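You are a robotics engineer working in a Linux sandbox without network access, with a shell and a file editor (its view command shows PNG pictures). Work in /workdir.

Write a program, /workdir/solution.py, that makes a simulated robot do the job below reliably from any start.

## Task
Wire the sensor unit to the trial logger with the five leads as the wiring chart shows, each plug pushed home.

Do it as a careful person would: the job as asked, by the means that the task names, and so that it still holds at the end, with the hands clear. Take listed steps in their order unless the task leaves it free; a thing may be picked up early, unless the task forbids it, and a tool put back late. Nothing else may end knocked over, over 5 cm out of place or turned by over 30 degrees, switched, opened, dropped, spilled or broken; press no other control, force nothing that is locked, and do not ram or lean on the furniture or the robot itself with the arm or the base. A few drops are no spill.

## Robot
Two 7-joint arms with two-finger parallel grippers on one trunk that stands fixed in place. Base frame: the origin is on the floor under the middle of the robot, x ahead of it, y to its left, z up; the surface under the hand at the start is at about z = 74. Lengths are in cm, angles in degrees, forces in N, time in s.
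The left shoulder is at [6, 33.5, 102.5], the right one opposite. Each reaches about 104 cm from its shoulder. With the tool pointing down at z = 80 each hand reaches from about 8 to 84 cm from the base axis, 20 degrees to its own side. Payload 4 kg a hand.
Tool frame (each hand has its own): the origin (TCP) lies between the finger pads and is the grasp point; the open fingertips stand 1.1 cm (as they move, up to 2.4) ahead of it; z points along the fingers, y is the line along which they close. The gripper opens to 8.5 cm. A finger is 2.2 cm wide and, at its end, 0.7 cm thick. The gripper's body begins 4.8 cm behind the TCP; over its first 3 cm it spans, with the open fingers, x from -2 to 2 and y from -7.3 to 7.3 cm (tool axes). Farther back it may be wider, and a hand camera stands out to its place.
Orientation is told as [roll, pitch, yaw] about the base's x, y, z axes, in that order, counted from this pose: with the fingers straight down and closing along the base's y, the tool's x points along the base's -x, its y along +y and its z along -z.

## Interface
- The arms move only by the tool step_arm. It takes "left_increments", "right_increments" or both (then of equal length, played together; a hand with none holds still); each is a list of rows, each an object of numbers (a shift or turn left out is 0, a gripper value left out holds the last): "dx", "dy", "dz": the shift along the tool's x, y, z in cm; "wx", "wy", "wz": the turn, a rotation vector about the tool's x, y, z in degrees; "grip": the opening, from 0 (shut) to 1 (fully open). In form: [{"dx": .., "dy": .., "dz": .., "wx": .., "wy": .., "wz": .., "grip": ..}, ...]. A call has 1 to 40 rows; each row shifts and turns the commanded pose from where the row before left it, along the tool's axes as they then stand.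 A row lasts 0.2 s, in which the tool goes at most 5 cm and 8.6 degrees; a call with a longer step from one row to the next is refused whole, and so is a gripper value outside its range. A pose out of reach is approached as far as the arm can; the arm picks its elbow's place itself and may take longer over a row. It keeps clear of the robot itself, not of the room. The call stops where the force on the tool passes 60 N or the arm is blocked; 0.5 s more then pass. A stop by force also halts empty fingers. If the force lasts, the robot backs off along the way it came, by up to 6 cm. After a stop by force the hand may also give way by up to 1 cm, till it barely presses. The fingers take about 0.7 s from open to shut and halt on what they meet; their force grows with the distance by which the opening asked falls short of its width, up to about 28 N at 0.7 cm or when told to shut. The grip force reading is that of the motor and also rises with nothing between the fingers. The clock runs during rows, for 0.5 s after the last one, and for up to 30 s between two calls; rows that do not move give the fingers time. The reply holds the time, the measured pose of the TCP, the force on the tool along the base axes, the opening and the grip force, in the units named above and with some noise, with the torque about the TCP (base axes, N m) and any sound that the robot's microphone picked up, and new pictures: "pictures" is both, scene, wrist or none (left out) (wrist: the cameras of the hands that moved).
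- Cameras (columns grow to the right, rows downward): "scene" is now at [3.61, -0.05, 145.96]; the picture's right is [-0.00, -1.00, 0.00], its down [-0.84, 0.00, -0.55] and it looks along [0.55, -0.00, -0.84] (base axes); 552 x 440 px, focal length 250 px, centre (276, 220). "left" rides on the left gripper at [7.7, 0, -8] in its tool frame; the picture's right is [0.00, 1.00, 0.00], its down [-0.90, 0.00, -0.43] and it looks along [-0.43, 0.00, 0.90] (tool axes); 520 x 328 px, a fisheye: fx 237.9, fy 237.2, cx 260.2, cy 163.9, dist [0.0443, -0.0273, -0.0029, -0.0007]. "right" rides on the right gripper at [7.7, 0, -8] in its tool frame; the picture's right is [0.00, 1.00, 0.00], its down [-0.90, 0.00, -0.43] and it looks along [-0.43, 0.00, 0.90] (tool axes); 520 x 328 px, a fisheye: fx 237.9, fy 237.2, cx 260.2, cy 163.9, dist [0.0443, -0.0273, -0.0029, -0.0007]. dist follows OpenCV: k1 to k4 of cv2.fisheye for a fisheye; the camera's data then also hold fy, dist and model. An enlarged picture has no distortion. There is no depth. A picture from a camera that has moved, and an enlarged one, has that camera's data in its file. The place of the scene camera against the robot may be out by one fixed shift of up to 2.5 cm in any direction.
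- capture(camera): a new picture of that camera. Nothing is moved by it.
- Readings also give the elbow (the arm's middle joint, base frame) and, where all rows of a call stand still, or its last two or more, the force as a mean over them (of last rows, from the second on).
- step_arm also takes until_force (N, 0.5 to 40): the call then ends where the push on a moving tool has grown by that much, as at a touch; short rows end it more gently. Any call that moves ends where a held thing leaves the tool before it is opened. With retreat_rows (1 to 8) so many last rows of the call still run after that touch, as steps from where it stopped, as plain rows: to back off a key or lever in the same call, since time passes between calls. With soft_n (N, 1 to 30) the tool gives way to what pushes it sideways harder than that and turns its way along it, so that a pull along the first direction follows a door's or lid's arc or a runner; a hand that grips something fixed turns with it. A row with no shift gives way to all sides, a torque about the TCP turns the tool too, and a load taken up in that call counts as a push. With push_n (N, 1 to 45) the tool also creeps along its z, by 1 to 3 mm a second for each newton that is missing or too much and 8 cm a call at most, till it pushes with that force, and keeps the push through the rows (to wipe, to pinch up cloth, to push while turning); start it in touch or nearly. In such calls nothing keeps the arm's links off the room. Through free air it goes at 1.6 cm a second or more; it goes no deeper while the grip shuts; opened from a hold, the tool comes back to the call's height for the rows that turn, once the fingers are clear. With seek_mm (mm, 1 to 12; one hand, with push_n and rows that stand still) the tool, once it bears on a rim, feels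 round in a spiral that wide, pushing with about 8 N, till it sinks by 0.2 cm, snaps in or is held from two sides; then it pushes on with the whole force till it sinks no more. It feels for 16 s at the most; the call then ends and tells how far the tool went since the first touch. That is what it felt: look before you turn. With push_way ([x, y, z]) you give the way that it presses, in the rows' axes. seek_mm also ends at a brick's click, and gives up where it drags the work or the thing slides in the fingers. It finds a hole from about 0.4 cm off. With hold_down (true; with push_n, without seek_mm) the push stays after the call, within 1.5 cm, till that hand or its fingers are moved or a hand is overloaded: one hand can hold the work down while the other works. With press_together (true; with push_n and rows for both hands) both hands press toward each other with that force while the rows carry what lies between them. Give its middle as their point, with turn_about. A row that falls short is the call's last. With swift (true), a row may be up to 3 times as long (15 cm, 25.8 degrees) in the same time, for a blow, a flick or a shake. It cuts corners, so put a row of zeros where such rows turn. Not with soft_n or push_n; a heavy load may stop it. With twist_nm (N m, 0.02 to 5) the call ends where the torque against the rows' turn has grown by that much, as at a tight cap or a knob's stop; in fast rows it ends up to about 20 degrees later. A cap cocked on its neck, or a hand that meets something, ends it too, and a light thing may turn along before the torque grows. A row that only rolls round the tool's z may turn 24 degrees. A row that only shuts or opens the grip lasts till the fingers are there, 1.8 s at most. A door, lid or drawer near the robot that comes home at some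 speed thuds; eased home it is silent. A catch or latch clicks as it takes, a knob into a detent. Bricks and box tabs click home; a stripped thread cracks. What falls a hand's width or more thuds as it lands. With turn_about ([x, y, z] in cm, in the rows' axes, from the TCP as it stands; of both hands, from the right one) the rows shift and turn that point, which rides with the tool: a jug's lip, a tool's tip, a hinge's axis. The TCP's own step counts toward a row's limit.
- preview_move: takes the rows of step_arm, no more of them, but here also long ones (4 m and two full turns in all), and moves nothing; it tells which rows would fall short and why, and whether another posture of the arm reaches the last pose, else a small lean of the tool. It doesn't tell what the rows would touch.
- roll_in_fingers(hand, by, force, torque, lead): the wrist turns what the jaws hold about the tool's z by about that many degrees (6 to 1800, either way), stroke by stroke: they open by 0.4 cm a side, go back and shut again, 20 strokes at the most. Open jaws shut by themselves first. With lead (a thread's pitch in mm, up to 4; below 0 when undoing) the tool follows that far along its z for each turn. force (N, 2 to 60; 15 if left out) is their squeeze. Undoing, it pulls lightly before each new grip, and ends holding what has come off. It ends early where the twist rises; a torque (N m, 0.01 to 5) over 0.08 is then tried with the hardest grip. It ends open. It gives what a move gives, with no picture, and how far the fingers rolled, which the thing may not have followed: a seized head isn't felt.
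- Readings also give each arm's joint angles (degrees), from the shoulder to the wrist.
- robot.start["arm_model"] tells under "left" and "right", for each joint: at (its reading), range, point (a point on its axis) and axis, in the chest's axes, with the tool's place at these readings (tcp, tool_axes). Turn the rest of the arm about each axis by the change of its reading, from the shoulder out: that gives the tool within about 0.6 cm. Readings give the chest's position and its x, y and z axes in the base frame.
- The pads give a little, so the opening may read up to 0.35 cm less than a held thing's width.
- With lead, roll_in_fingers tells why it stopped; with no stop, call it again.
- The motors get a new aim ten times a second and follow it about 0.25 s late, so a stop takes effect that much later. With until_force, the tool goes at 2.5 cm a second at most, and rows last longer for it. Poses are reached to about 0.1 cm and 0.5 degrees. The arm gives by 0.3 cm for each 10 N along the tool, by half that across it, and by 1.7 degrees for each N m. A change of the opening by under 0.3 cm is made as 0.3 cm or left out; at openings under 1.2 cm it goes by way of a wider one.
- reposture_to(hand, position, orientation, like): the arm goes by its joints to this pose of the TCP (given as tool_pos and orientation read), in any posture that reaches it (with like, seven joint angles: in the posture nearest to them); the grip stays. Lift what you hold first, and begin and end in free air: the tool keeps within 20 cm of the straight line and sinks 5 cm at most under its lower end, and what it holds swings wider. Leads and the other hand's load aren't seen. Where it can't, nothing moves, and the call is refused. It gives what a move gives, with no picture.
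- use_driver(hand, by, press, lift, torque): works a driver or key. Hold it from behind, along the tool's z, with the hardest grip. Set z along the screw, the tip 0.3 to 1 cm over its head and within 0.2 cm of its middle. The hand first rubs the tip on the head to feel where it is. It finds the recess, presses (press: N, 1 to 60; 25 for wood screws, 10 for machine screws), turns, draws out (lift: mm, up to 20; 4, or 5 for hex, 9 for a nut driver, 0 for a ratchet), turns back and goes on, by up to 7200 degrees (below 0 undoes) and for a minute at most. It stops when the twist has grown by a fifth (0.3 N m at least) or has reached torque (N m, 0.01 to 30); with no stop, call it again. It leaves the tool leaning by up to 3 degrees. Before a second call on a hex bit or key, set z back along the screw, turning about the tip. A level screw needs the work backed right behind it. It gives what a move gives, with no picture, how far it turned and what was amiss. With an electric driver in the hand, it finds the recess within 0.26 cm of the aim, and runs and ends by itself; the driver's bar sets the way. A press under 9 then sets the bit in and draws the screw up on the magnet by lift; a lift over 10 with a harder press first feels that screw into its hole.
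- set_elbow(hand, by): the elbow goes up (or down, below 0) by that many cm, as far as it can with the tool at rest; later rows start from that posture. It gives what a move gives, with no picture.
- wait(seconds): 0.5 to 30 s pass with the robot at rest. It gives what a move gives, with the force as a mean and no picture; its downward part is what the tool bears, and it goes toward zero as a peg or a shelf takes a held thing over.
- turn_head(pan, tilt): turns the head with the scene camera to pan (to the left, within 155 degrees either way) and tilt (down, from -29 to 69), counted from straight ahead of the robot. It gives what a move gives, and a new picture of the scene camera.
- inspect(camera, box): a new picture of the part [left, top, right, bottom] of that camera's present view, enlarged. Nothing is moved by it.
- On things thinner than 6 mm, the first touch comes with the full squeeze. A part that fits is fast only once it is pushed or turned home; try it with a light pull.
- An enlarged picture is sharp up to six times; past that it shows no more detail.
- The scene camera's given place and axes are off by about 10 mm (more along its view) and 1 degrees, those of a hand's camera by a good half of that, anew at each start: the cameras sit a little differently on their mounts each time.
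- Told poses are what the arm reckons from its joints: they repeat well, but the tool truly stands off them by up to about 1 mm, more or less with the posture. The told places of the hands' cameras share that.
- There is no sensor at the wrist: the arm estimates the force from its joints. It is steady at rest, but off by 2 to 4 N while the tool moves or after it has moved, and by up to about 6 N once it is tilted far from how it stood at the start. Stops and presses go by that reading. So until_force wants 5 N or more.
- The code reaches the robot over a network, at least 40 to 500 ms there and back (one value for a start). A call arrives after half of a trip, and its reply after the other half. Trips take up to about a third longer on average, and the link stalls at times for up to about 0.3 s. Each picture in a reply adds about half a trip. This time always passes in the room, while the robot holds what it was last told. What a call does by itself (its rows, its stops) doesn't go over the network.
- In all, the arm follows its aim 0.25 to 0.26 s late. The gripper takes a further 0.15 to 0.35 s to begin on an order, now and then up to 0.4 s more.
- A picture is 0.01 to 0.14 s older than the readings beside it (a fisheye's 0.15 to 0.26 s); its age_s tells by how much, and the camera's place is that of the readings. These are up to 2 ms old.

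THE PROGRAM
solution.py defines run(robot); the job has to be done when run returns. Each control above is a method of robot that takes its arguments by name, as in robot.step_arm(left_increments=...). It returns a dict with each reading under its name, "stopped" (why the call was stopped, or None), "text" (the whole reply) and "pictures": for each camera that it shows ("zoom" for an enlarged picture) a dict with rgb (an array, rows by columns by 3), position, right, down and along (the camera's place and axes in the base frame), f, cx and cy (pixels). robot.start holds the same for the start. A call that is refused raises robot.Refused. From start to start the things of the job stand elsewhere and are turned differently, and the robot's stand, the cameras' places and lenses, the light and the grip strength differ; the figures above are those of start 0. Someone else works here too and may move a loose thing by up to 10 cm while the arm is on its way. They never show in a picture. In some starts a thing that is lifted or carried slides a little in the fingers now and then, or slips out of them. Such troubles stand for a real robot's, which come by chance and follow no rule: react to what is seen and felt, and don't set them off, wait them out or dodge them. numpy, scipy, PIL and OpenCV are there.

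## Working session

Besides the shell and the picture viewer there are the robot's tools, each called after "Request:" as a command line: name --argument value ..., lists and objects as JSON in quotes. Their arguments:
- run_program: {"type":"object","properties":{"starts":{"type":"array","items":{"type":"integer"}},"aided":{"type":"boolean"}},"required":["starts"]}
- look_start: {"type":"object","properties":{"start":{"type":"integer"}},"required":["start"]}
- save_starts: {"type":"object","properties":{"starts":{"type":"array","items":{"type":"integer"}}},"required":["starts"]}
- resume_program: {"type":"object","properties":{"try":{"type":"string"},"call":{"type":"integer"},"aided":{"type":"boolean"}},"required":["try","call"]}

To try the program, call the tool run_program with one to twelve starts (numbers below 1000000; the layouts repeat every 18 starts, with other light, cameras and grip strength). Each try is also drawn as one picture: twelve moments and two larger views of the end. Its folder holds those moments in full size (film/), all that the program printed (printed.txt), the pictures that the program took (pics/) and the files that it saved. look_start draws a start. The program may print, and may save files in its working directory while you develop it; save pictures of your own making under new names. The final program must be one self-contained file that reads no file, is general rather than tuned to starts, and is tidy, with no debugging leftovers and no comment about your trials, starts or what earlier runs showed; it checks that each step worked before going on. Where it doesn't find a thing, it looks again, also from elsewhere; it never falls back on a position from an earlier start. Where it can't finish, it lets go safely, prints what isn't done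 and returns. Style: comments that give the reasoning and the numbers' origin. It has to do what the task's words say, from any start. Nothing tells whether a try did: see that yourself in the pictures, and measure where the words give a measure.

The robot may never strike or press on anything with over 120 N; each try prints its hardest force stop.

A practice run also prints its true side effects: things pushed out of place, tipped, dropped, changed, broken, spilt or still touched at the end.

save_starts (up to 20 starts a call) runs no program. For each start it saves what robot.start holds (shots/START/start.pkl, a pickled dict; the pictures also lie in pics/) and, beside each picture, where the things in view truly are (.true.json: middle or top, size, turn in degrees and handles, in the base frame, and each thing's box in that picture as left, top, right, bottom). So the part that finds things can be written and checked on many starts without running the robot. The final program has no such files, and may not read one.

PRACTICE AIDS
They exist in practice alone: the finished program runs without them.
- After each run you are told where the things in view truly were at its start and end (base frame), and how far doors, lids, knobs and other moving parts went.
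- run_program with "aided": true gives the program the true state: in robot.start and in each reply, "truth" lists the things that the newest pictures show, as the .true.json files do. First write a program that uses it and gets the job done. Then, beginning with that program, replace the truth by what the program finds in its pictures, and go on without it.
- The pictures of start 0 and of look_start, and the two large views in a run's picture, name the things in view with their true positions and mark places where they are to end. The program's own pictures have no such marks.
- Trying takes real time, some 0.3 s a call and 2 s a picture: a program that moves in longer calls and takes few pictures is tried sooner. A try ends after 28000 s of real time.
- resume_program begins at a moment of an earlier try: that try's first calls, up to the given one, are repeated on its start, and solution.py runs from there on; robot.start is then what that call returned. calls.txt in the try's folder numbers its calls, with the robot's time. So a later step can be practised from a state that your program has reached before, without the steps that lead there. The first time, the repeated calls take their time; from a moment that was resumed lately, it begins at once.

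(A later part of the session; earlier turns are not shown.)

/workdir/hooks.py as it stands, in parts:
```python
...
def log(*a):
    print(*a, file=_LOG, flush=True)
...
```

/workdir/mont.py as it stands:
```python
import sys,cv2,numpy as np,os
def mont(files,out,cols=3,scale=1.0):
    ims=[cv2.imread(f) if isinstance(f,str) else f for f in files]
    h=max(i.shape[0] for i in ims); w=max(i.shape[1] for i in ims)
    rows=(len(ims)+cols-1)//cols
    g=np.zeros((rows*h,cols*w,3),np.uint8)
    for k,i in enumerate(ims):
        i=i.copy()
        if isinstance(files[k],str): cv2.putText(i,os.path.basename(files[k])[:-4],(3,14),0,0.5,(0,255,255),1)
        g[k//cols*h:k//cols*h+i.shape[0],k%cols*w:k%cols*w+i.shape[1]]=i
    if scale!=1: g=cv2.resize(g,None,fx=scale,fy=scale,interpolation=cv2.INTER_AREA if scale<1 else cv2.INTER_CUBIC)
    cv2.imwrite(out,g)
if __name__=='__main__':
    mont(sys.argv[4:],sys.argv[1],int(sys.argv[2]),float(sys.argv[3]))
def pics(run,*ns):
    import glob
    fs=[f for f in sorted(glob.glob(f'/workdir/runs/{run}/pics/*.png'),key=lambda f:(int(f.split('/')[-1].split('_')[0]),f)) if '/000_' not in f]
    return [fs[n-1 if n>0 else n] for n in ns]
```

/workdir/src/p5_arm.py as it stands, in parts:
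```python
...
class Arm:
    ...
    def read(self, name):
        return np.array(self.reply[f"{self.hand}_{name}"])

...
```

```bash
cd /workdir && cat src/p5_arm.py && sed -n 790,990p runs/023_start14/log.txt | cut -c1-230
```

```text
# ---------------------------------------------------------------------------
# The arms. A pose is [x, y, z, turn, lean]: `turn` is the azimuth of the camera's side of the
# hand, and `lean` tilts the fingers from straight down toward that side. They always close level.
# ---------------------------------------------------------------------------
FULL_OPENING = 8.5
FINGER_END, FINGER_HALF_WIDTH = 2.35, 1.1          # tool z and x of the nearly shut fingers' corners
CAMERA, CAMERA_AXIS = np.array([7.7, 0.0, -8.0]), np.array([-0.43, 0.0, 0.90])
# Beside the table and out of the head's view. With the elbow outward and the wrist bent this way,
# the joints are mid-range at both the table and the sockets. The two arms' angles are the same.
REST_POSE, REST_JOINTS = np.array([42.0, 54.0, 102.0, 115.0, 28.0]), np.array([-46, 28, -50, 93, -135, -86, 48])


def tool_axes(turn, lean):
    x, z = heading(turn, lean), heading(turn, lean - 90)
    return np.stack([x, np.cross(z, x), z], 1)


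def pose_with(tool_point, place, turn, lean):
    """The pose that brings a point of the tool frame to a place."""
    return np.r_[place - tool_axes(turn, lean) @ tool_point, turn, lean]


def shifted(pose, shift):
    return pose + np.r_[shift, 0, 0]


def viewing_pose(place, turn, lean, distance):
    return pose_with(CAMERA + distance * CAMERA_AXIS, place, turn, lean)


def hand_shape(opening, fine=True):
    """Points on the hand in the tool frame. Pads, linkage, body, wrist and camera are taken as
    tapering blocks: middle x, half x, z and half y at one end, z and half y at the other."""
    w = opening / 2
    blocks = ((0, 1.1, FINGER_END, w + 0.7, 1.2, w + 0.7), (0, 1.1, 1.2, w + 1.8, -1.7, w + 3.0),
              (0, 1.3, -1.7, w + 3.0, -6.4, 6.4 + w / 4), (0, 2.0, -4.8, 4.0, -8.0, 6.0), (0, 4.0, -8.0, 4.0, -14.0, 4.0),
              (8.3, 1.4, -7.8, 1.4, -10.6, 1.4), (4.0, 3.5, -13.0, 4.5, -18.0, 4.5), (0, 5.5, -20.0, 5.5, -36.0, 5.5))
    grid = ((-1, 0, 1), np.linspace(-1, 1, 5), np.linspace(0, 1, 4)) if fine else ((-1, 1), (-1, 1), (0, 1))
    u, v, t = np.array(list(itertools.product(*grid))).T
    return np.vstack([np.c_[x + half_x * u, v * (y0 + t * (y1 - y0)), z0 + t * (z1 - z0)]
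                      for x, half_x, z0, y0, z1, y1 in blocks])


def between(start, goal, stride, swing):
    """Poses from after `start` to `goal`, at most `stride` cm and `swing` degrees apart."""
    change = goal - start
    count = max(np.linalg.norm(change[:3]) / stride, np.linalg.norm(change[3:]) / swing, 1)
    return np.linspace(start, goal, int(np.ceil(count)) + 1)[1:]


class Linkage:
    """The arm's kinematics, for many postures (rows of seven joint angles) at once. The robot
    picks its own elbow along rows and can run into a joint's end on long ways, so postures are
    chosen here, and long ways are gone by the joints."""

    def __init__(self, model, chest):
        self.zero, self.limits = np.array(model["at"]), np.array(model["range"])
        self.points, self.axes = np.array(model["point"]) + chest, unit(model["axis"])
        self.tcp, self.tool = np.array(model["tcp"]) + chest, np.array(model["tool_axes"]).T

    def forward(self, postures):
        """The tool's place and axes, and the joints' places and axes."""
        turn, shift = np.tile(np.eye(3), (len(postures), 1, 1)), np.zeros((len(postures), 3))
        points, axes = [], []
        for point, axis, angles in zip(self.points, self.axes, np.radians(postures - self.zero).T):
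            points.append(turn @ point + shift)
            axes.append(turn @ axis)
            turn = turn @ Rotation.from_rotvec(angles[:, None] * axis).as_matrix()
            shift = points[-1] - turn @ point
        return turn @ self.tcp + shift, turn @ self.tool, np.stack(points, 1), np.stack(axes, 1)

    def solve(self, postures, pose, rounds):
        """The nearest postures with the tool at a pose, and which of them got there."""
        goal = tool_axes(*pose[3:])
        for _ in range(rounds):
            tcp, tool, points, axes = self.forward(postures)
            # 30 cm, the hand's length, count as much as one radian.
            error = np.c_[(pose[:3] - tcp) / 30, Rotation.from_matrix(goal @ tool.transpose(0, 2, 1)).as_rotvec()]
            slopes = np.concatenate([np.cross(axes, tcp[:, None] - points) / 30, axes], 2)
            step = slopes @ np.linalg.solve(slopes.transpose(0, 2, 1) @ slopes + 1e-3 * np.eye(6), error[..., None])
            postures = postures + np.degrees(step[..., 0] / np.maximum(np.abs(step).max(1) / 0.6, 1))
        return postures, np.abs(error).max(1) < 0.01

    def strain(self, postures):
        """A cost for being near a joint's end, a stretched wrist or shoulder (where small moves
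        of the tool swing the whole arm), the head, or the cords on the table."""
        room = np.minimum(postures - self.limits[:, 0], self.limits[:, 1] - postures)
        room[:, 3] = np.minimum(room[:, 3] - 8, 2.5 * (self.limits[3, 1] - postures[:, 3]))
        elbow = self.forward(postures)[2][:, 3]
        room = np.c_[room, 2 * (np.hypot(elbow[:, 0], elbow[:, 1]) - 25), elbow[:, 2] - 95].min(1)
        stretch = np.maximum(0, 25 - np.abs(postures[:, [1, 5]])).sum(1)
        flipped = postures[:, 1] < 0
        return np.where(room < 4, np.inf, np.maximum(0, 30 - room) ** 2 / 10 + stretch + 30 * flipped)

    def postures(self, way):
        """Postures at the first pose from which rows can lead through the others, with their cost."""
        seeds = np.random.default_rng(0).uniform([-120, 5, -120, 30, -180, -110, -180],
                                                 [120, 100, 120, 140, 180, 110, 180], (160, 7))
        first, there = self.solve(seeds, way[0], 22)
        first = wrap(first[there])
        first = first[np.isfinite(self.strain(first))] if len(first) else first
        if len(first) == 0:
            return first, np.zeros(0)
        postures, cost = first, self.strain(first)
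        for pose in np.vstack([between(a, b, 5, 8) for a, b in itertools.pairwise(way)]):
            postures, there = self.solve(postures, pose, 4)
            cost = np.where(there, np.maximum(cost, self.strain(postures)), np.inf)
        kept = []
        for k in np.argsort(cost)[:np.isfinite(cost).sum()]:
            if all(np.abs(first[k] - first[other]).max() > 15 for other in kept):
                kept.append(k)
        return first[kept], cost[kept]


class Arm:
    def __init__(self, robot, hand):
        self.robot, self.hand, self.side = robot, hand, SIDE[hand]
        self.rest_pose = REST_POSE * [1, self.side, 1, self.side, 1]
        self.linkage = Linkage(robot.start["arm_model"][hand], robot.start["chest position"])
        self.mount = np.zeros(6)
        self.reply = robot.start

    def read(self, name):
        return np.array(self.reply[f"{self.hand}_{name}"])

    @property
    def posture(self):
        return self.read("joint angles")

    @property
    def axes(self):
        return Rotation.from_euler("xyz", self.read("orientation"), degrees=True).as_matrix() * [-1, 1, -1]

    @property
    def pose(self):
        axes = self.axes
        return np.r_[self.read("tool_pos"), azimuth_of(axes[:, 1]) + 90, np.degrees(np.arctan2(axes[2, 0], -axes[2, 2]))]

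    def in_room(self, plug):
        """A plug that is given in the tool frame, in the base frame."""
        return Plug(plug.colour, self.read("tool_pos") + self.axes @ plug.middle, self.axes @ plug.axis)

    def in_tool(self, plug):
        return Plug(plug.colour, (plug.middle - self.read("tool_pos")) @ self.axes, plug.axis @ self.axes)

    def play(self, rows, **options):
        self.reply = self.robot.step_arm(**{f"{self.hand}_increments": rows}, **options)

    def follow(self, frames, opening=None, **options):
        """Goes by rows through (place, axes) pairs; returns whether the arm was stopped on the way."""
        rows = []
        for (place, axes), (new_place, new_axes) in itertools.pairwise([(self.read("tool_pos"), self.axes), *frames]):
            step = np.r_[(new_place - place) @ axes, Rotation.from_matrix(axes.T @ new_axes).as_rotvec(degrees=True)]
            rows.append(dict(zip(("dx", "dy", "dz", "wx", "wy", "wz"), step.tolist())))
        if opening is not None:
            rows[0]["grip"] = opening / FULL_OPENING
        for first in range(0, len(rows), 40):
            self.play(rows[first:first + 40], **options)
            if self.reply["stopped"]:
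                return True
        return False

    def move(self, *way, stride=4.0, **options):
        """Goes straight through the poses; returns whether the arm was stopped on the way."""
        poses = [self.pose]
        askew = Rotation.from_matrix(tool_axes(*poses[0][3:]).T @ self.axes).as_rotvec()
        for goal in way:
            poses += list(between(poses[-1], np.r_[goal[:3], poses[-1][3] + wrap(goal[3] - poses[-1][3]), goal[4]], stride, 6.0))
        # A swing that was cut short leaves the fingers out of level; that is undone by 2 degrees a row.
        count = int(np.degrees(np.linalg.norm(askew)) / 2)
        level = [(poses[0][:3], tool_axes(*poses[0][3:]) @ Rotation.from_rotvec(askew * k / (count + 1)).as_matrix())
                 for k in range(count, 0, -1)]
        return self.follow(level + [(pose[:3], tool_axes(*pose[3:])) for pose in poses[1:]], **options)

    def is_at(self, pose):
        return np.linalg.norm(self.pose[:3] - pose[:3]) < 1.2 and np.abs(wrap(self.pose - pose)[3:]).max() < 4

    def go(self, *way, **options):
        """A move through free air, which has to arrive."""
        if self.move(*way, **options) or not self.is_at(way[-1]):
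            raise Trouble(f"the {self.hand} arm did not get where it was sent")

    def reposture(self, place, axes, posture):
        """Returns whether the robot found a way."""
        angles = Rotation.from_matrix(axes * [-1, 1, -1]).as_euler("xyz", degrees=True)
        with suppress(self.robot.Refused):
            self.reply = self.robot.reposture_to(hand=self.hand, position=place.tolist(),
                                                 orientation=angles.tolist(), like=posture.tolist())
            return True
        return False

    def swing(self, postures, pose):
        """A long move by the joints, through the postures to the pose. It goes in legs on which the
        tool keeps near a straight line, as the robot would otherwise make detours of its own. A
        leg that the robot refuses is halved, or else gone by rows."""
        for posture in postures:
            path = np.linspace(self.posture, posture, 13)
            places, axes, _, _ = self.linkage.forward(path)
            if posture is postures[-1]:
                places[-1], axes[-1] = pose[:3], tool_axes(*pose[3:])
            here = 0
            while here < 12:
                far = max(k for k in range(here + 1, 13)
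                          if distance_to_segment(places[here:k + 1], places[here], places[k]).max() < 12
                          and places[here:k + 1, 2].min() > places[[here, k], 2].min() - 3)
                for goal in sorted({far, (here + far + 1) // 2}, reverse=True):
                    if self.reposture(places[goal], axes[goal], path[goal]):
                        break
                else:
                    count = int(np.abs(path[goal] - self.posture).sum() / 3) + 2
                    self.follow(zip(*self.linkage.forward(np.linspace(self.posture, path[goal], count))[:2]))
                if self.reply["stopped"]:
                    raise Trouble(f"the {self.hand} arm was stopped on its way")
                here = goal
        if not self.is_at(pose):
            self.go(pose)

    def grip(self, opening):
        self.play([{"grip": opening / FULL_OPENING}])
        return float(self.read("width"))

    def picture(self, box=None):
        """A picture from the hand's camera, or an enlarged part. Its place is that of the latest
        readings while the picture is a quarter second older, so the arm first comes to rest."""
        self.play([{}])
        if box is None:
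            return Picture(self.robot.capture(camera=self.hand)["pictures"][self.hand], self.mount)
        return Picture(self.robot.inspect(camera=self.hand, box=box)["pictures"]["zoom"], self.mount)


class Head:
    def __init__(self, robot, pan, tilt):
        self.robot, self.mount = robot, np.zeros(6)
        self.whole = robot.turn_head(pan=pan, tilt=tilt)["pictures"]["scene"]

    def enlarge(self, points):
        """A new, enlarged picture that takes in all the points."""
        whole = Picture(self.whole, self.mount)
        pixels = whole.project(np.reshape(points, (-1, 3)))
        size = np.array(whole.rgb.shape[1::-1])
        half = size / 2 * np.clip((np.ptp(pixels, axis=0) / size).max(), 1 / 6, 1)
        middle = np.clip((pixels.min(0) + pixels.max(0)) / 2, half, size - half)
        box = [int(v) for v in np.r_[middle - half, middle + half]]
        return Picture(self.robot.inspect(camera="scene", box=box)["pictures"]["zoom"], self.mount)
>> leave_socket [right <green [-0.14, 0.07, 2.64] az1.1 el50.2> 0 [-170.43 7 20]]
   #329 step t630.9 r [61.16,6.87,93.34] o-19.9,9.4 F[-0.5,1.8,-1.0] w2.26/0.0 q[21,51,-44,65,50,64,123] 
        true [69.6, 8.3, 79.4] tilt 0
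>> rest [right]
   #330 repo t636.6 r [56.47,-25.95,92.02] o27.0,-98.2 F[-0.4,1.6,0.7] w2.26/0.1 q[-37,28,-43,122,-37,3,114] 
        true [69.6, 8.3, 79.4] tilt 0
   #331 repo t640.6 r [57.9,-58.44,102.54] o44.6,109.9 F[-0.7,1.1,-0.6] w2.26/0.0 q[-44,28,-49,102,-102,-57,70] 
        true [69.6, 8.3, 79.4] tilt 0
   #332 repo t643.3 r [41.99,-54.01,102.0] o28.0,65.0 F[1.1,0.0,0.3] w2.26/0.1 q[-43,27,-48,94,-136,-86,50] 
        true [69.6, 8.3, 79.4] tilt 0
>> look []
   #333 inspect scene pic81
   #334 inspect scene pic82
   #335 inspect scene pic83
  = follow_box [<box [68.98, 12.24, 78.86] -80.3> 0.74]
  = follow_box [<box [66.29, -12.98, 78.97] -99.6> 0.69]
  = sight_lead L(294 blue {0:<blue [57.93, 28.91, 74.76] az85.0 el0.0> 1:<blue [56.93, -19.04, 74.76] az-90.0 el0.0>} None)
  = sight_lead L(0 green {1:<green [49.63, -20.61, 74.76] az-135.0 el0.0>} None)
  = options green laying_anew1:30 plugging1:7 crowd [0.00]
>> plug_in [<green [49.63, -20.61, 74.76] az-135.0 el0.0> 1 [130.10 left <green [0.08, 0.0, 2.63] az0.0 el40.0> [23,76,-60,28,-163,-88,-91]v [35,57,-52,61,-108,-70,-77]v [-189.77 7 20]]]
>> take [left [23,76,-60,28,-163,-88,-91]v <green [0.08, 0.0, 2.63] az0.0 el40.0> <green [49.63, -20.61, 74.76] az-135.0 el0.0>]
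   #336 repo t652.1 l [50.74,19.38,94.58] o12.7,-9.8 F[1.2,1.7,0.0] w2.26/0.0 q[-12,47,-55,76,-150,-86,-32] 
        true [69.6, 8.3, 79.4] tilt 0
   #337 repo t656.1 l [50.87,-19.39,89.7] o40.0,45.2 F[1.6,0.6,1.2] w2.26/0.0 q[23,76,-59,28,-164,-88,-91] 
        true [69.6, 8.3, 79.4] tilt 0
   #338 step t657.3 l [52.62,-17.64,83.81] o40.0,44.8 F[0.4,-1.3,1.5] w5.51/0.1 q[20,82,-68,29,-153,-86,-89] 
        true [69.6, 8.3, 79.4] tilt 0
   #340 capture left pic84
  = fit_plug [<green [49.47, -20.71, 74.74] az-136.1 el-0.2> 0.83]
  = sight_plug <green [49.47, -20.71, 74.74] az-136.1 el-0.0>
   #341 step t660.3 l [52.62,-17.62,83.77] o39.9,44.9 F[0.1,-1.5,0.0] w2.85/0.0 q[20,82,-68,29,-153,-86,-89] 
        true [69.6, 8.3, 79.4] tilt 0
   #342 step t661.4 l [50.67,-19.5,81.72] o39.9,43.9 F[0.7,-0.4,0.3] w2.85/0.0 q[21,83,-68,32,-153,-83,-90] 
        true [69.6, 8.3, 79.4] tilt 0
   #343 step t664.2 l [50.76,-19.54,76.67] o39.9,43.9 F[2.0,0.4,0.6] w2.85/0.0 q[22,87,-67,31,-152,-80,-87] 
        true [69.6, 8.3, 79.4] tilt 0
   #344 step t665.6 l [50.75,-19.55,76.67] o40.3,44.2 F[2.4,-0.6,-0.2] w1.41/40.1 q[22,88,-67,30,-152,-80,-87] 
        true [69.6, 8.3, 79.4] tilt 0
  = take [50.73,-19.5,76.7,-136.06,40.0]
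   #345 step t667.1 l [50.71,-19.51,80.7] o39.9,43.9 F[1.9,0.2,0.2] w1.41/39.6 q[21,84,-68,32,-152,-82,-90] 
        true [69.6, 8.3, 79.4] tilt 0
        true [48.7, -21.4, 78.7] tilt 89
   #347 inspect left pic85
  = fit_plug [<green [49.54, -20.65, 78.72] az-135.8 el-0.6> 0.90]
  = fit_plug [<green [49.54, -20.65, 78.72] az-135.8 el-0.7> 0.90]
  = measure_hold <green [-0.01, -0.0, 2.56] az-0.3 el40.5>
   #348 step t670.1 l [50.69,-19.48,89.67] o39.8,44.0 F[1.1,-1.3,-1.7] w1.41/39.5 q[23,78,-70,27,-153,-90,-93] 
        true [69.6, 8.3, 79.4] tilt 0
        true [48.7, -21.4, 87.7] tilt 89
   #349 repo t672.9 l [57.92,-9.99,92.25] o-5.1,30.1 F[0.4,-1.1,-0.1] w1.41/39.6 q[28,60,-48,43,-135,-85,-88] 
        true [69.6, 8.3, 79.4] tilt 0
        true [57.5, -10.4, 88.9] tilt 45
   #350 repo t675.1 l [56.05,-19.45,93.23] o-29.5,-9.5 F[-0.5,-2.1,0.8] w1.37/39.4 q[35,57,-51,60,-109,-70,-77] 
        true [69.6, 8.3, 79.4] tilt 0
        true [56.8, -19.6, 89.9] tilt 23
>> enter_socket [left <green [-0.01, -0.0, 2.56] az-0.3 el40.5> 1 -189.77]
>> sight_box [left 1]
   #352 capture left pic86
  = follow_box [<box [66.25, -13.04, 78.97] -99.7> 0.59]
  = solve_sightings [[-0.44,-0.35,-0.38,0.35,-0.06,0.28] [<box [66.26, -13.06, 78.96] -99.8>] 0.12]
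  = refine_box {0, 1, 2, 3, 4}
  = sight_box .
   #353 step t678.6 l [62.95,-20.65,86.09] o-49.4,-10.0 F[-1.8,-2.6,2.6] w1.37/39.2 q[39,62,-36,70,-83,-55,-104] 
        true [69.6, 8.3, 79.4] tilt 0
        true [64.6, -20.9, 83.3] tilt 7
   #355 inspect left pic87
  = fit_plug [<green [64.89, -20.96, 84.42] az24.6 el-88.3> 0.87]
  = fit_plug [<green [64.74, -20.93, 84.39] az167.0 el-81.0> 0.91]
  = measure_hold <green [-0.02, -0.0, 2.59] az1.2 el42.0>
  = solve_sightings [[-0.44,-0.35,-0.38,0.35,-0.06,0.28] [<box [66.27, -13.06, 78.96] -99.6>] 0.20]
  = refine_box {0, 1, 2, 3, 4}
   #356 step t681.5 l [63.06,-20.68,85.92] o-48.4,-9.7 F[0.2,-3.1,2.0] w1.37/40.1 q[39,63,-36,69,-84,-55,-102] 
        true [69.6, 8.3, 79.4] tilt 0
        true [64.7, -21.0, 83.0] tilt 8
   #357 step t683.7 l [63.05,-20.68,85.25] o-48.2,-10.0 F[0.4,-1.8,2.6] w1.37/39.9 q[39,63,-36,69,-84,-55,-102] stopped in row 7 (left hand): the force on the tool changed by as much as was asked; the commanded pose now lies on th
        true [69.6, 8.3, 79.4] tilt 0
        true [64.6, -20.9, 82.4] tilt 9
   #358 step t684.7 l [63.01,-20.64,86.34] o-47.6,-9.9 F[-0.4,-4.5,0.7] w1.37/40.0 q[39,62,-37,68,-86,-56,-100] 
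        true [69.6, 8.3, 79.4] tilt 0
        true [64.6, -20.9, 83.5] tilt 10
   #359 step t685.7 l [63.0,-20.69,85.79] o-53.1,-9.8 F[-0.2,-2.2,3.9] w1.37/40.0 q[41,62,-33,73,-78,-55,-111] 
        true [69.6, 8.3, 79.4] tilt 0
        true [64.8, -21.0, 83.1] tilt 4
   #360 step t687.9 l [63.01,-20.71,85.08] o-53.5,-9.7 F[-0.4,-3.8,2.4] w1.37/39.7 q[41,63,-32,73,-76,-55,-113] stopped in row 7 (left hand): the force on the tool changed by as much as was asked; the commanded pose now lies on th
        true [69.6, 8.3, 79.4] tilt 0
        true [64.8, -21.0, 82.4] tilt 6
   #361 step t688.9 l [62.98,-20.69,86.23] o-52.8,-9.6 F[0.6,-3.9,1.6] w1.37/39.7 q[41,62,-33,72,-79,-56,-110] 
        true [69.6, 8.3, 79.4] tilt 0
        true [64.7, -21.0, 83.5] tilt 6
   #362 step t690.1 l [63.12,-20.78,86.03] o-43.1,-10.2 F[0.8,-3.1,1.0] w1.37/39.2 q[37,63,-39,65,-92,-55,-92] 
        true [69.6, 8.3, 79.4] tilt 0
        true [64.4, -21.0, 83.0] tilt 16
   #363 step t692.3 l [63.11,-20.71,85.23] o-43.1,-10.2 F[-0.2,-2.7,2.6] w1.37/39.8 q[38,64,-38,64,-92,-56,-93] stopped in row 7 (left hand): the force on the tool changed by as much as was asked; the commanded pose now lies on th
        true [69.6, 8.3, 79.4] tilt 0
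        true [64.3, -20.9, 82.2] tilt 18
   #364 step t693.3 l [63.09,-20.69,86.45] o-43.1,-10.2 F[0.9,-3.5,2.4] w1.37/39.2 q[38,63,-39,64,-93,-56,-92] 
        true [69.6, 8.3, 79.4] tilt 0
        true [64.3, -20.9, 83.5] tilt 18
   #365 step t694.2 l [63.07,-20.69,86.14] o-48.2,-9.2 F[-1.3,-2.3,2.7] w1.37/39.9 q[40,62,-35,69,-86,-55,-102] 
        true [69.6, 8.3, 79.4] tilt 0
        true [64.5, -20.9, 83.3] tilt 12
   #367 inspect left pic88
  = fit_plug [<green [64.94, -21.0, 84.4] az132.9 el-87.9> 0.85]
  = fit_plug [<green [64.8, -20.97, 84.39] az166.9 el-78.2> 0.91]
  = measure_hold <green [0.01, 0.01, 2.59] az1.9 el40.2>
  = solve_sightings [[-0.44,-0.35,-0.38,0.35,-0.06,0.28] [<box [66.28, -13.06, 78.94] -99.7>] 0.15]
  = refine_box {0, 1, 2, 3, 4}
   #368 step t697.4 l [62.93,-20.81,85.82] o-49.6,-10.0 F[-0.2,-3.6,1.9] w1.37/40.1 q[40,62,-34,70,-84,-54,-104] 
        true [69.6, 8.3, 79.4] tilt 0
        true [64.4, -21.1, 83.0] tilt 11
   #369 step t699.5 l [62.92,-20.73,85.11] o-49.8,-9.9 F[-0.3,-2.8,1.8] w1.37/39.8 q[40,63,-33,70,-83,-54,-106] stopped in row 7 (left hand): the force on the tool changed by as much as was asked; the commanded pose now lies on th
        true [69.6, 8.3, 79.4] tilt 0
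        true [64.4, -21.0, 82.3] tilt 13
   #370 step t700.7 l [62.9,-20.7,86.24] o-49.8,-9.8 F[-0.9,-3.4,0.0] w1.37/40.5 q[40,62,-34,70,-84,-54,-105] 
        true [69.6, 8.3, 79.4] tilt 0
        true [64.4, -21.0, 83.5] tilt 13
   #371 step t701.6 l [62.91,-20.77,85.75] o-54.9,-9.6 F[-0.2,-3.8,1.6] w1.37/39.7 q[42,62,-30,74,-76,-55,-114] 
        true [69.6, 8.3, 79.4] tilt 0
        true [64.6, -21.1, 83.1] tilt 8
   #372 step t703.7 l [62.94,-20.74,84.98] o-54.8,-9.5 F[-0.6,-4.3,3.5] w1.37/40.1 q[42,63,-30,74,-76,-55,-115] stopped in row 6 (left hand): the force on the tool changed by as much as was asked; the commanded pose now lies on th
        true [69.6, 8.3, 79.4] tilt 0
        true [64.6, -21.0, 82.4] tilt 9
   #373 step t704.7 l [62.86,-20.67,86.14] o-54.6,-10.0 F[-1.2,-4.2,1.6] w1.37/39.7 q[42,62,-30,74,-77,-55,-113] 
        true [69.6, 8.3, 79.4] tilt 0
        true [64.5, -20.9, 83.5] tilt 10
   #374 step t705.7 l [62.92,-20.79,85.53] o-60.0,-10.0 F[0.7,-4.3,2.4] w1.37/39.8 q[44,63,-27,76,-70,-57,-122] 
        true [69.6, 8.3, 79.4] tilt 0
        true [64.8, -21.1, 83.1] tilt 4
   #375 step t707.8 l [62.96,-20.76,84.84] o-59.8,-9.3 F[-0.5,-4.3,2.8] w1.37/39.7 q[44,64,-27,76,-69,-57,-123] stopped in row 7 (left hand): the force on the tool changed by as much as was asked; the commanded pose now lies on th
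        true [69.6, 8.3, 79.4] tilt 0
        true [64.8, -21.1, 82.4] tilt 5
   #376 step t708.8 l [62.89,-20.67,86.02] o-59.6,-10.1 F[0.5,-2.4,1.0] w1.37/39.4 q[44,63,-28,76,-71,-57,-122] 
        true [69.6, 8.3, 79.4] tilt 0
        true [64.7, -21.0, 83.5] tilt 5
   #377 step t710.2 l [63.07,-20.84,85.96] o-44.9,-9.4 F[-0.6,-2.6,1.3] w1.37/40.2 q[39,62,-36,66,-91,-54,-96] 
        true [69.6, 8.3, 79.4] tilt 0
        true [64.3, -21.1, 83.1] tilt 19
   #378 step t712.4 l [63.06,-20.78,85.06] o-44.8,-9.9 F[-0.2,-3.7,1.7] w1.37/40.0 q[39,63,-35,66,-91,-54,-96] stopped in row 7 (left hand): the force on the tool changed by as much as was asked; the commanded pose now lies on the
        true [69.6, 8.3, 79.4] tilt 0
        true [64.2, -21.0, 82.2] tilt 21
   #379 step t713.4 l [63.05,-20.8,86.26] o-44.5,-9.9 F[-0.3,-4.4,1.5] w1.37/39.8 q[39,62,-36,66,-92,-55,-94] 
        true [69.6, 8.3, 79.4] tilt 0
        true [64.2, -21.0, 83.4] tilt 21
   #380 step t715.2 l [63.13,-20.74,86.24] o-39.8,-9.6 F[0.7,-2.2,-0.4] w1.37/39.9 q[37,63,-39,61,-98,-56,-86] 
        true [69.6, 8.3, 79.4] tilt 0
        true [64.0, -20.9, 83.3] tilt 26
   #381 step t717.5 l [63.17,-20.77,84.96] o-39.7,-10.0 F[1.7,-2.2,0.3] w1.37/39.6 q[38,64,-38,61,-98,-56,-87] stopped in row 8 (left hand): the force on the tool changed by as much as was asked; the commanded pose now lies on the
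        true [69.6, 8.3, 79.4] tilt 0
        true [64.0, -20.9, 82.0] tilt 28
   #382 step t718.7 l [63.23,-20.74,86.22] o-39.8,-9.5 F[-0.3,-2.7,-0.1] w1.37/40.0 q[38,63,-39,60,-99,-57,-86] 
        true [69.6, 8.3, 79.4] tilt 0
        true [64.1, -20.9, 83.3] tilt 28
!! enter_socket the green plug did not find its socket
>> leave_socket [left <green [-0.01, -0.0, 2.56] az-0.3 el40.5> 1 [-189.77 7 20]]
   #383 step t720.5 l [56.11,-19.4,93.11] o-29.5,-9.8 F[0.7,-2.4,0.8] w1.37/39.7 q[36,56,-47,61,-112,-68,-76] 
        true [69.6, 8.3, 79.4] tilt 0
        true [56.4, -19.5, 90.1] tilt 39
>> lay_down [left [23,76,-60,28,-163,-88,-91]v [50.73,-19.5,76.7,-136.06,40.0]]
   #384 repo t722.6 l [57.93,-9.97,92.27] o-5.1,30.2 F[1.9,-2.8,0.4] w1.37/39.4 q[28,61,-48,42,-135,-86,-88] 
        true [69.6, 8.3, 79.4] tilt 0
        true [57.1, -10.5, 89.4] tilt 63
   #385 repo t725.0 l [50.77,-19.53,89.7] o39.9,44.1 F[1.6,2.0,0.8] w1.37/39.8 q[24,77,-61,26,-161,-90,-91] 
        true [69.6, 8.3, 79.4] tilt 0
        true [48.8, -21.4, 88.3] tilt 108
   #386 step t731.0 l [50.76,-19.51,77.01] o40.1,43.7 F[1.9,-1.1,2.0] w1.37/39.5 q[21,87,-66,32,-153,-80,-87] 
        true [69.6, 8.3, 79.4] tilt 0
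        true [48.8, -21.4, 75.6] tilt 108
!! plug_in the green plug did not find its socket
   #387 step t732.5 l [50.76,-19.5,77.0] o40.1,43.7 F[1.6,-1.3,1.7] w2.55/0.1 q[21,87,-66,32,-153,-80,-87] 
        true [69.6, 8.3, 79.4] tilt 0
        true [49.9, -20.2, 74.8] tilt 82
>> rest [left]
   #388 step t734.6 l [50.82,-19.56,87.98] o40.2,43.8 F[2.9,-0.2,-0.4] w2.55/0.1 q[23,79,-68,27,-154,-89,-91] 
        true [69.6, 8.3, 79.4] tilt 0
        true [49.9, -20.2, 74.8] tilt 82
   #389 repo t742.1 l [47.13,50.37,100.52] o20.9,-53.5 F[1.7,-1.6,-0.3] w2.55/0.2 q[-40,32,-50,88,-137,-86,37] 
        true [69.6, 8.3, 79.4] tilt 0
        true [49.9, -20.2, 74.8] tilt 82
   #390 repo t743.8 l [42.0,53.99,101.97] o27.8,-65.2 F[4.2,-1.5,2.6] w2.55/0.1 q[-45,28,-51,93,-135,-87,50] 
        true [69.6, 8.3, 79.4] tilt 0
        true [49.9, -20.2, 74.8] tilt 82
>> look []
   #391 inspect scene pic89
   #392 inspect scene pic90
   #393 inspect scene pic91
  = follow_box [<box [68.98, 12.24, 78.86] -80.3> 0.74]
  = follow_box [<box [66.31, -12.98, 78.94] -99.7> 0.69]
  = sight_lead L(94 blue {0:<blue [57.95, 28.91, 74.76] az85.0 el0.0> 1:<blue [56.95, -18.91, 74.76] az-90.0 el0.0>} None)
  = sight_lead L(0 green {1:<green [51.1, -19.61, 74.76] az-155.0 el0.0>} None)
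  = options green laying_anew1:30 crowd [0.00]
>> try_laying_anew [L(0 green {1:<green [51.1, -19.61, 74.76] az-155.0 el0.0>} None) 1]
  = clear_places [<green [48.28, -16.86, 74.76] az-130.3 el0.0> <green [51.28, -13.86, 74.76] az-129.6 el0.0> <green [48.28, -13.86, 74.76] az-133.9 el0.0> <green [52.78, -16.86, 74.76] az-99.9 el0.0> <green [45.28, -13.86, 74.76]
>> shift [<green [51.1, -19.61, 74.76] az-155.0 el0.0> <green [48.28, -16.86, 74.76] az-130.3 el0.0> [17.76 right <green [0.0, 0.0, 2.05] az0.0 el0.0> [-16,42,-55,93,-143,-64,-24]] None]
>> take [right [-16,42,-55,93,-143,-64,-24] <green [0.0, 0.0, 2.05] az0.0 el0.0> <green [51.1, -19.61, 74.76] az-155.0 el0.0>]
   #394 repo t753.1 r [51.1,-19.58,89.81] o0.0,25.0 F[0.7,0.7,1.2] w2.26/0.1 q[-15,42,-54,93,-143,-64,-23] 
        true [69.6, 8.3, 79.4] tilt 0
        true [49.9, -20.2, 74.8] tilt 82
   #395 step t754.3 r [51.09,-19.59,83.82] o0.1,25.0 F[-0.3,1.0,1.7] w5.55/0.2 q[-13,46,-50,97,-138,-56,-27] 
        true [69.6, 8.3, 79.4] tilt 0
        true [49.9, -20.2, 74.8] tilt 82
   #397 capture right pic92
```

```bash
cd /workdir && cat pic.py | head -20 && python3 pic.py 023_start14 /tmp/a.png 2 1 85 86 87 88 && ls runs/023_start14/pics | sed -n 1,6p
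```

```text
# python3 pic.py run out cols scale n1 n2 ...   (n = pic number in log.txt; negative from the end)
import sys,glob
from mont import mont
fs=[f for f in sorted(glob.glob(f'/workdir/runs/{sys.argv[1]}/pics/*.png'),key=lambda f:(int(f.split('/')[-1].split('_')[0]),f)) if '/000_' not in f]
mont([fs[int(n)-1 if int(n)>0 else int(n)] for n in sys.argv[5:]],sys.argv[2],int(sys.argv[3]),float(sys.argv[4]))
000_left.json
000_left.png
000_right.json
000_right.png
000_scene.json
000_scene.png
```

View /tmp/a.png

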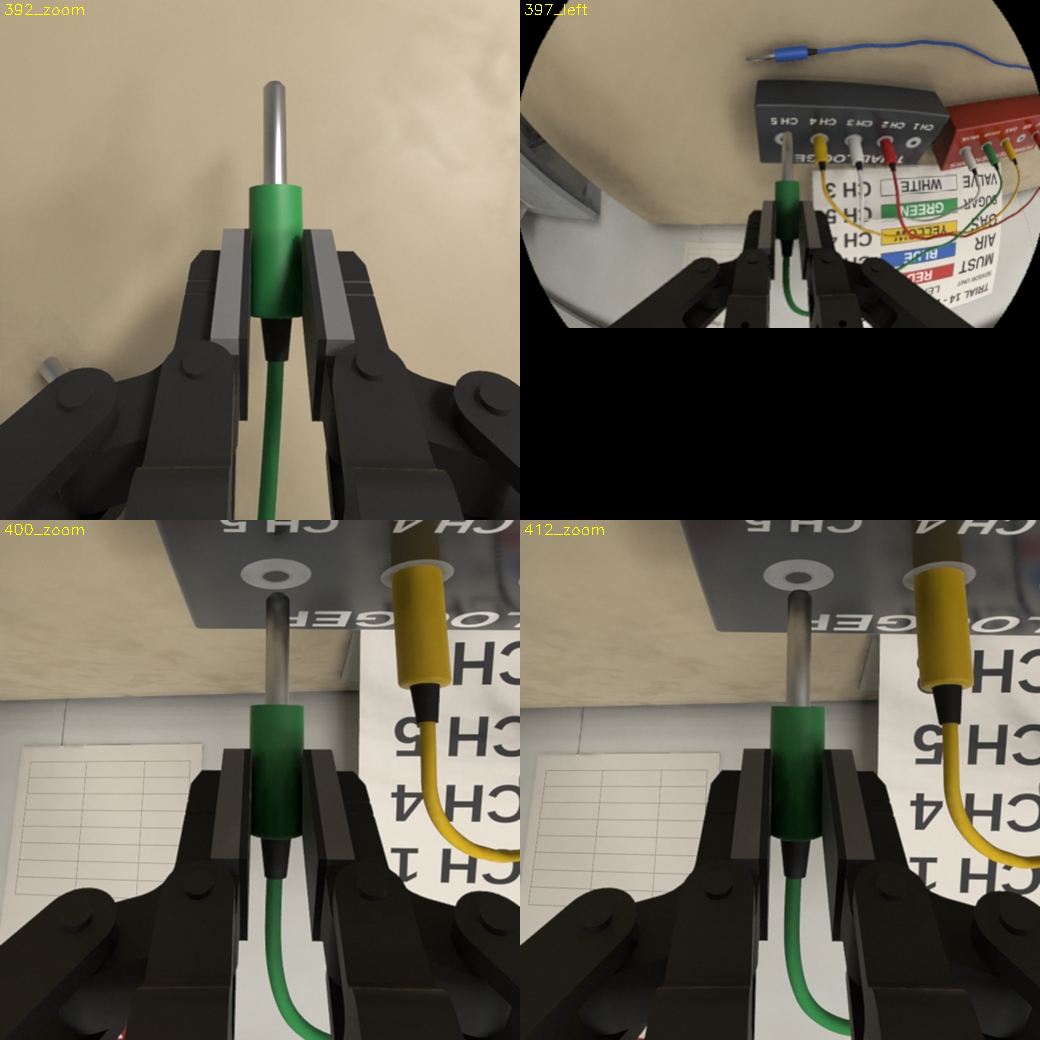

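```bash
cd /workdir && cat > holdstat.py <<'EOF'
import re,sys,glob
import numpy as np
for d in sorted(glob.glob(f'runs/{sys.argv[1]}_start*')):
    L=open(d+'/log.txt').read().split('\n')
    inside=False
    for i,l in enumerate(L):
        if l.startswith('>> enter_socket'): inside=True; n=0
        if l.startswith('  = enter_socket') or l.startswith('!! enter_socket'): inside=False
        if inside and l.startswith('  = measure_hold'):
            a,b=L[i-2],L[i-1]
            j=i
            while 'true' not in L[j]: j-=1
            fa=re.search(r'az(-?[\d.]+) el(-?[\d.]+)> ([\d.]+)',a).groups(); fb=re.search(r'az(-?[\d.]+) el(-?[\d.]+)> ([\d.]+)',b).groups()
            k=i; probes=0
            while not (L[k].startswith('  = enter_socket') or L[k].startswith('!! enter_socket')):
                probes+='stopped in row' in L[k]; k+=1
            w=[re.search(r' w([\d.]+)/',x).group(1) for x in L[i-22:i] if re.search(r' w([\d.]+)/',x)]
            sg=lambda f:(90+float(f[1]))*(-np.cos(np.radians(float(f[0]))))
            t=int(L[j].split()[-1])
            if t>2 or abs(sg(fb))>3 or probes>1: print(d[-7:],i,f'true {t} slid {sg(fa):.1f}/{fa[2]} turned {sg(fb):.1f}/{fb[2]} probes {probes}',w[0],w[-1])
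EOF
python3 holdstat.py 023; grep -c ">> enter_socket" runs/023_*/log.txt | cut -d: -f2 | paste -sd+ | bc
```

```text
_start1 108 true 1 slid -0.2/0.85 turned 6.6/0.86 probes 1 1.4 1.4
_start1 197 true 2 slid 2.2/0.99 turned 3.3/1.00 probes 1 1.4 1.4
_start1 383 true 0 slid 0.1/0.98 turned 7.7/0.97 probes 0 1.4 1.4
_start1 562 true 0 slid -0.2/0.86 turned 6.4/0.94 probes 0 1.4 1.4
_start1 680 true 3 slid 0.2/0.88 turned 5.3/0.92 probes 1 1.4 1.4
_start1 770 true 3 slid 0.6/0.88 turned 5.4/0.95 probes 1 1.4 1.4
_start1 979 true 0 slid -0.4/0.93 turned 7.5/0.98 probes 1 1.4 1.4
start10 383 true 0 slid 0.3/0.86 turned 3.7/0.85 probes 0 1.4 1.4
start10 565 true 2 slid 2.5/0.91 turned 4.1/0.91 probes 1 1.4 1.4
start10 894 true 2 slid 0.2/0.98 turned 1.5/0.98 probes 5 1.4 1.4
start10 920 true 10 slid 2.7/0.98 turned 9.0/0.98 probes 2 1.4 1.4
start11 111 true 1 slid 0.3/0.92 turned 6.0/0.98 probes 0 1.36 1.36
start11 208 true 1 slid 0.1/0.93 turned 4.3/0.92 probes 1 1.4 1.4
start11 389 true 1 slid 2.2/0.93 turned 3.0/0.95 probes 0 1.4 1.4
start11 659 true 2 slid -0.2/0.88 turned 4.2/0.92 probes 1 1.4 1.4
start11 747 true 0 slid 1.0/0.88 turned 6.0/0.91 probes 0 1.4 1.4
start11 897 true 0 slid -0.3/0.87 turned 3.8/0.87 probes 0 1.4 1.4
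start13 335 true 1 slid 0.2/0.91 turned 4.4/1.00 probes 0 1.4 1.4
start13 513 true 1 slid 1.8/0.88 turned 5.0/0.97 probes 3 1.4 1.4
start13 539 true 3 slid -0.1/0.90 turned 8.4/0.94 probes 0 1.4 1.4
start13 623 true 0 slid 2.8/0.90 turned 3.9/0.92 probes 0 1.4 1.4
start13 941 true 0 slid 0.9/0.93 turned 3.3/0.94 probes 1 1.37 1.37
start13 1051 true 1 slid 0.5/0.92 turned 3.7/0.86 probes 1 1.4 1.4
start14 108 true 2 slid -0.6/0.93 turned 9.0/0.97 probes 1 1.37 1.41
start14 339 true 3 slid 0.9/0.81 turned 5.3/0.92 probes 1 1.41 1.41
start14 429 true 7 slid -0.8/0.78 turned 7.3/0.92 probes 4 1.41 1.37
start14 465 true 12 slid 0.1/0.72 turned 11.8/0.92 probes 1 1.37 1.37
start14 553 true 5 slid 1.3/0.84 turned 4.1/0.94 probes 1 1.41 1.41
start14 642 true 1 slid -0.1/0.80 turned 6.0/0.91 probes 0 1.41 1.41
start14 857 true 7 slid -1.5/0.87 turned 8.8/0.91 probes 8 1.41 1.37
start14 893 true 12 slid 1.4/0.85 turned 11.5/0.91 probes 5 1.37 1.37
start15 214 true 3 slid 0.5/0.85 turned 5.8/0.94 probes 1 1.41 1.41
start15 303 true 1 slid -0.0/0.87 turned 7.1/0.98 probes 1 1.41 1.41
start15 392 true 79 slid -0.3/0.86 turned 2.0/0.93 probes 1 1.41 1.41
start15 546 true 1 slid -1.5/0.84 turned 5.8/0.91 probes 0 1.37 1.37
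start15 766 true 0 slid 0.1/0.93 turned 5.9/0.97 probes 1 1.41 1.41
start15 941 true 0 slid 0.2/0.98 turned 6.8/0.95 probes 0 1.41 1.41
start15 1060 true 1 slid -0.5/0.93 turned 7.8/0.99 probes 0 1.37 1.37
start16 108 true 1 slid 0.4/0.94 turned 4.7/0.99 probes 0 1.37 1.37
start16 246 true 2 slid 0.2/0.92 turned 6.4/0.97 probes 0 1.4 1.4
start16 649 true 0 slid 0.7/0.92 turned 5.9/0.99 probes 0 1.4 1.4
start16 739 true 1 slid 3.4/0.97 turned 3.4/0.97 probes 1 1.4 1.4
start16 879 true 2 slid 1.5/0.99 turned 4.7/0.99 probes 1 1.4 1.4
start16 998 true 2 slid 0.4/0.90 turned 5.7/0.92 probes 0 1.4 1.4
start17 108 true 2 slid -0.2/0.93 turned 5.2/0.93 probes 1 1.41 1.41
start17 242 true 1 slid 0.0/0.95 turned 5.3/0.94 probes 0 1.41 1.41
start17 325 true 3 slid 1.8/0.94 turned 2.7/0.94 probes 1 1.41 1.41
start17 413 true 1 slid 1.3/0.95 turned 5.1/1.00 probes 0 1.41 1.35
start17 495 true 2 slid -0.2/0.94 turned 6.3/0.93 probes 1 1.41 1.41
start17 836 true 0 slid 0.1/0.93 turned 4.9/0.95 probes 0 1.41 1.41
start17 982 true 1 slid 0.8/0.95 turned 5.5/0.98 probes 0 1.41 1.41
start17 1069 true 0 slid 0.6/0.91 turned 6.8/0.93 probes 1 1.41 1.41
_start4 111 true 1 slid 0.3/0.92 turned 4.4/0.92 probes 0 1.4 1.36
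_start4 339 true 1 slid 1.3/0.86 turned 7.2/0.88 probes 1 1.36 1.36
_start4 506 true 1 slid 0.6/0.93 turned 6.0/0.98 probes 0 1.4 1.4
_start4 762 true 1 slid 1.3/0.92 turned 5.6/0.91 probes 0 1.4 1.4
_start4 913 true 1 slid 0.2/0.95 turned 5.0/0.97 probes 0 1.36 1.36
_start6 214 true 2 slid -0.0/0.91 turned 5.8/0.97 probes 0 1.4 1.4
_start6 350 true 1 slid -0.3/0.93 turned 6.1/0.99 probes 1 1.36 1.36
_start6 439 true 3 slid 0.5/0.92 turned 5.1/0.97 probes 1 1.4 1.4
_start6 619 true 1 slid 0.4/0.99 turned 4.4/0.94 probes 1 1.4 1.4
_start6 928 true 2 slid -0.3/0.85 turned 9.7/0.94 probes 0 1.4 1.4
_start6 1047 true 1 slid 0.0/0.92 turned 3.9/0.95 probes 0 1.4 1.4
_start8 364 true 1 slid -0.3/0.99 turned 5.5/1.00 probes 1 1.35 1.35
_start8 598 true 4 slid 1.5/0.95 turned 2.7/0.97 probes 1 1.39 1.39
_start8 801 true 2 slid 2.7/0.94 turned 4.1/0.93 probes 4 1.39 1.39
_start8 827 true 3 slid 0.8/0.90 turned 4.1/0.93 probes 1 1.39 1.39
_start8 915 true 1 slid 0.1/0.93 turned 4.5/0.99 probes 0 1.39 1.39
_start8 1061 true 3 slid 3.0/0.93 turned 3.7/0.93 probes 0 1.39 1.39
_start8 1150 true 0 slid 0.0/0.97 turned 4.4/0.97 probes 0 1.39 1.39
_start9 210 true 1 slid 0.2/0.88 turned 4.4/0.92 probes 1 1.41 1.41
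_start9 397 true 0 slid 0.5/0.91 turned 4.1/0.91 probes 0 1.41 1.41
_start9 697 true 0 slid 0.2/0.92 turned 7.7/0.91 probes 0 1.41 1.41
_start9 787 true 0 slid 0.6/0.93 turned 3.8/0.93 probes 0 1.41 1.41bash: bc: command not found
```

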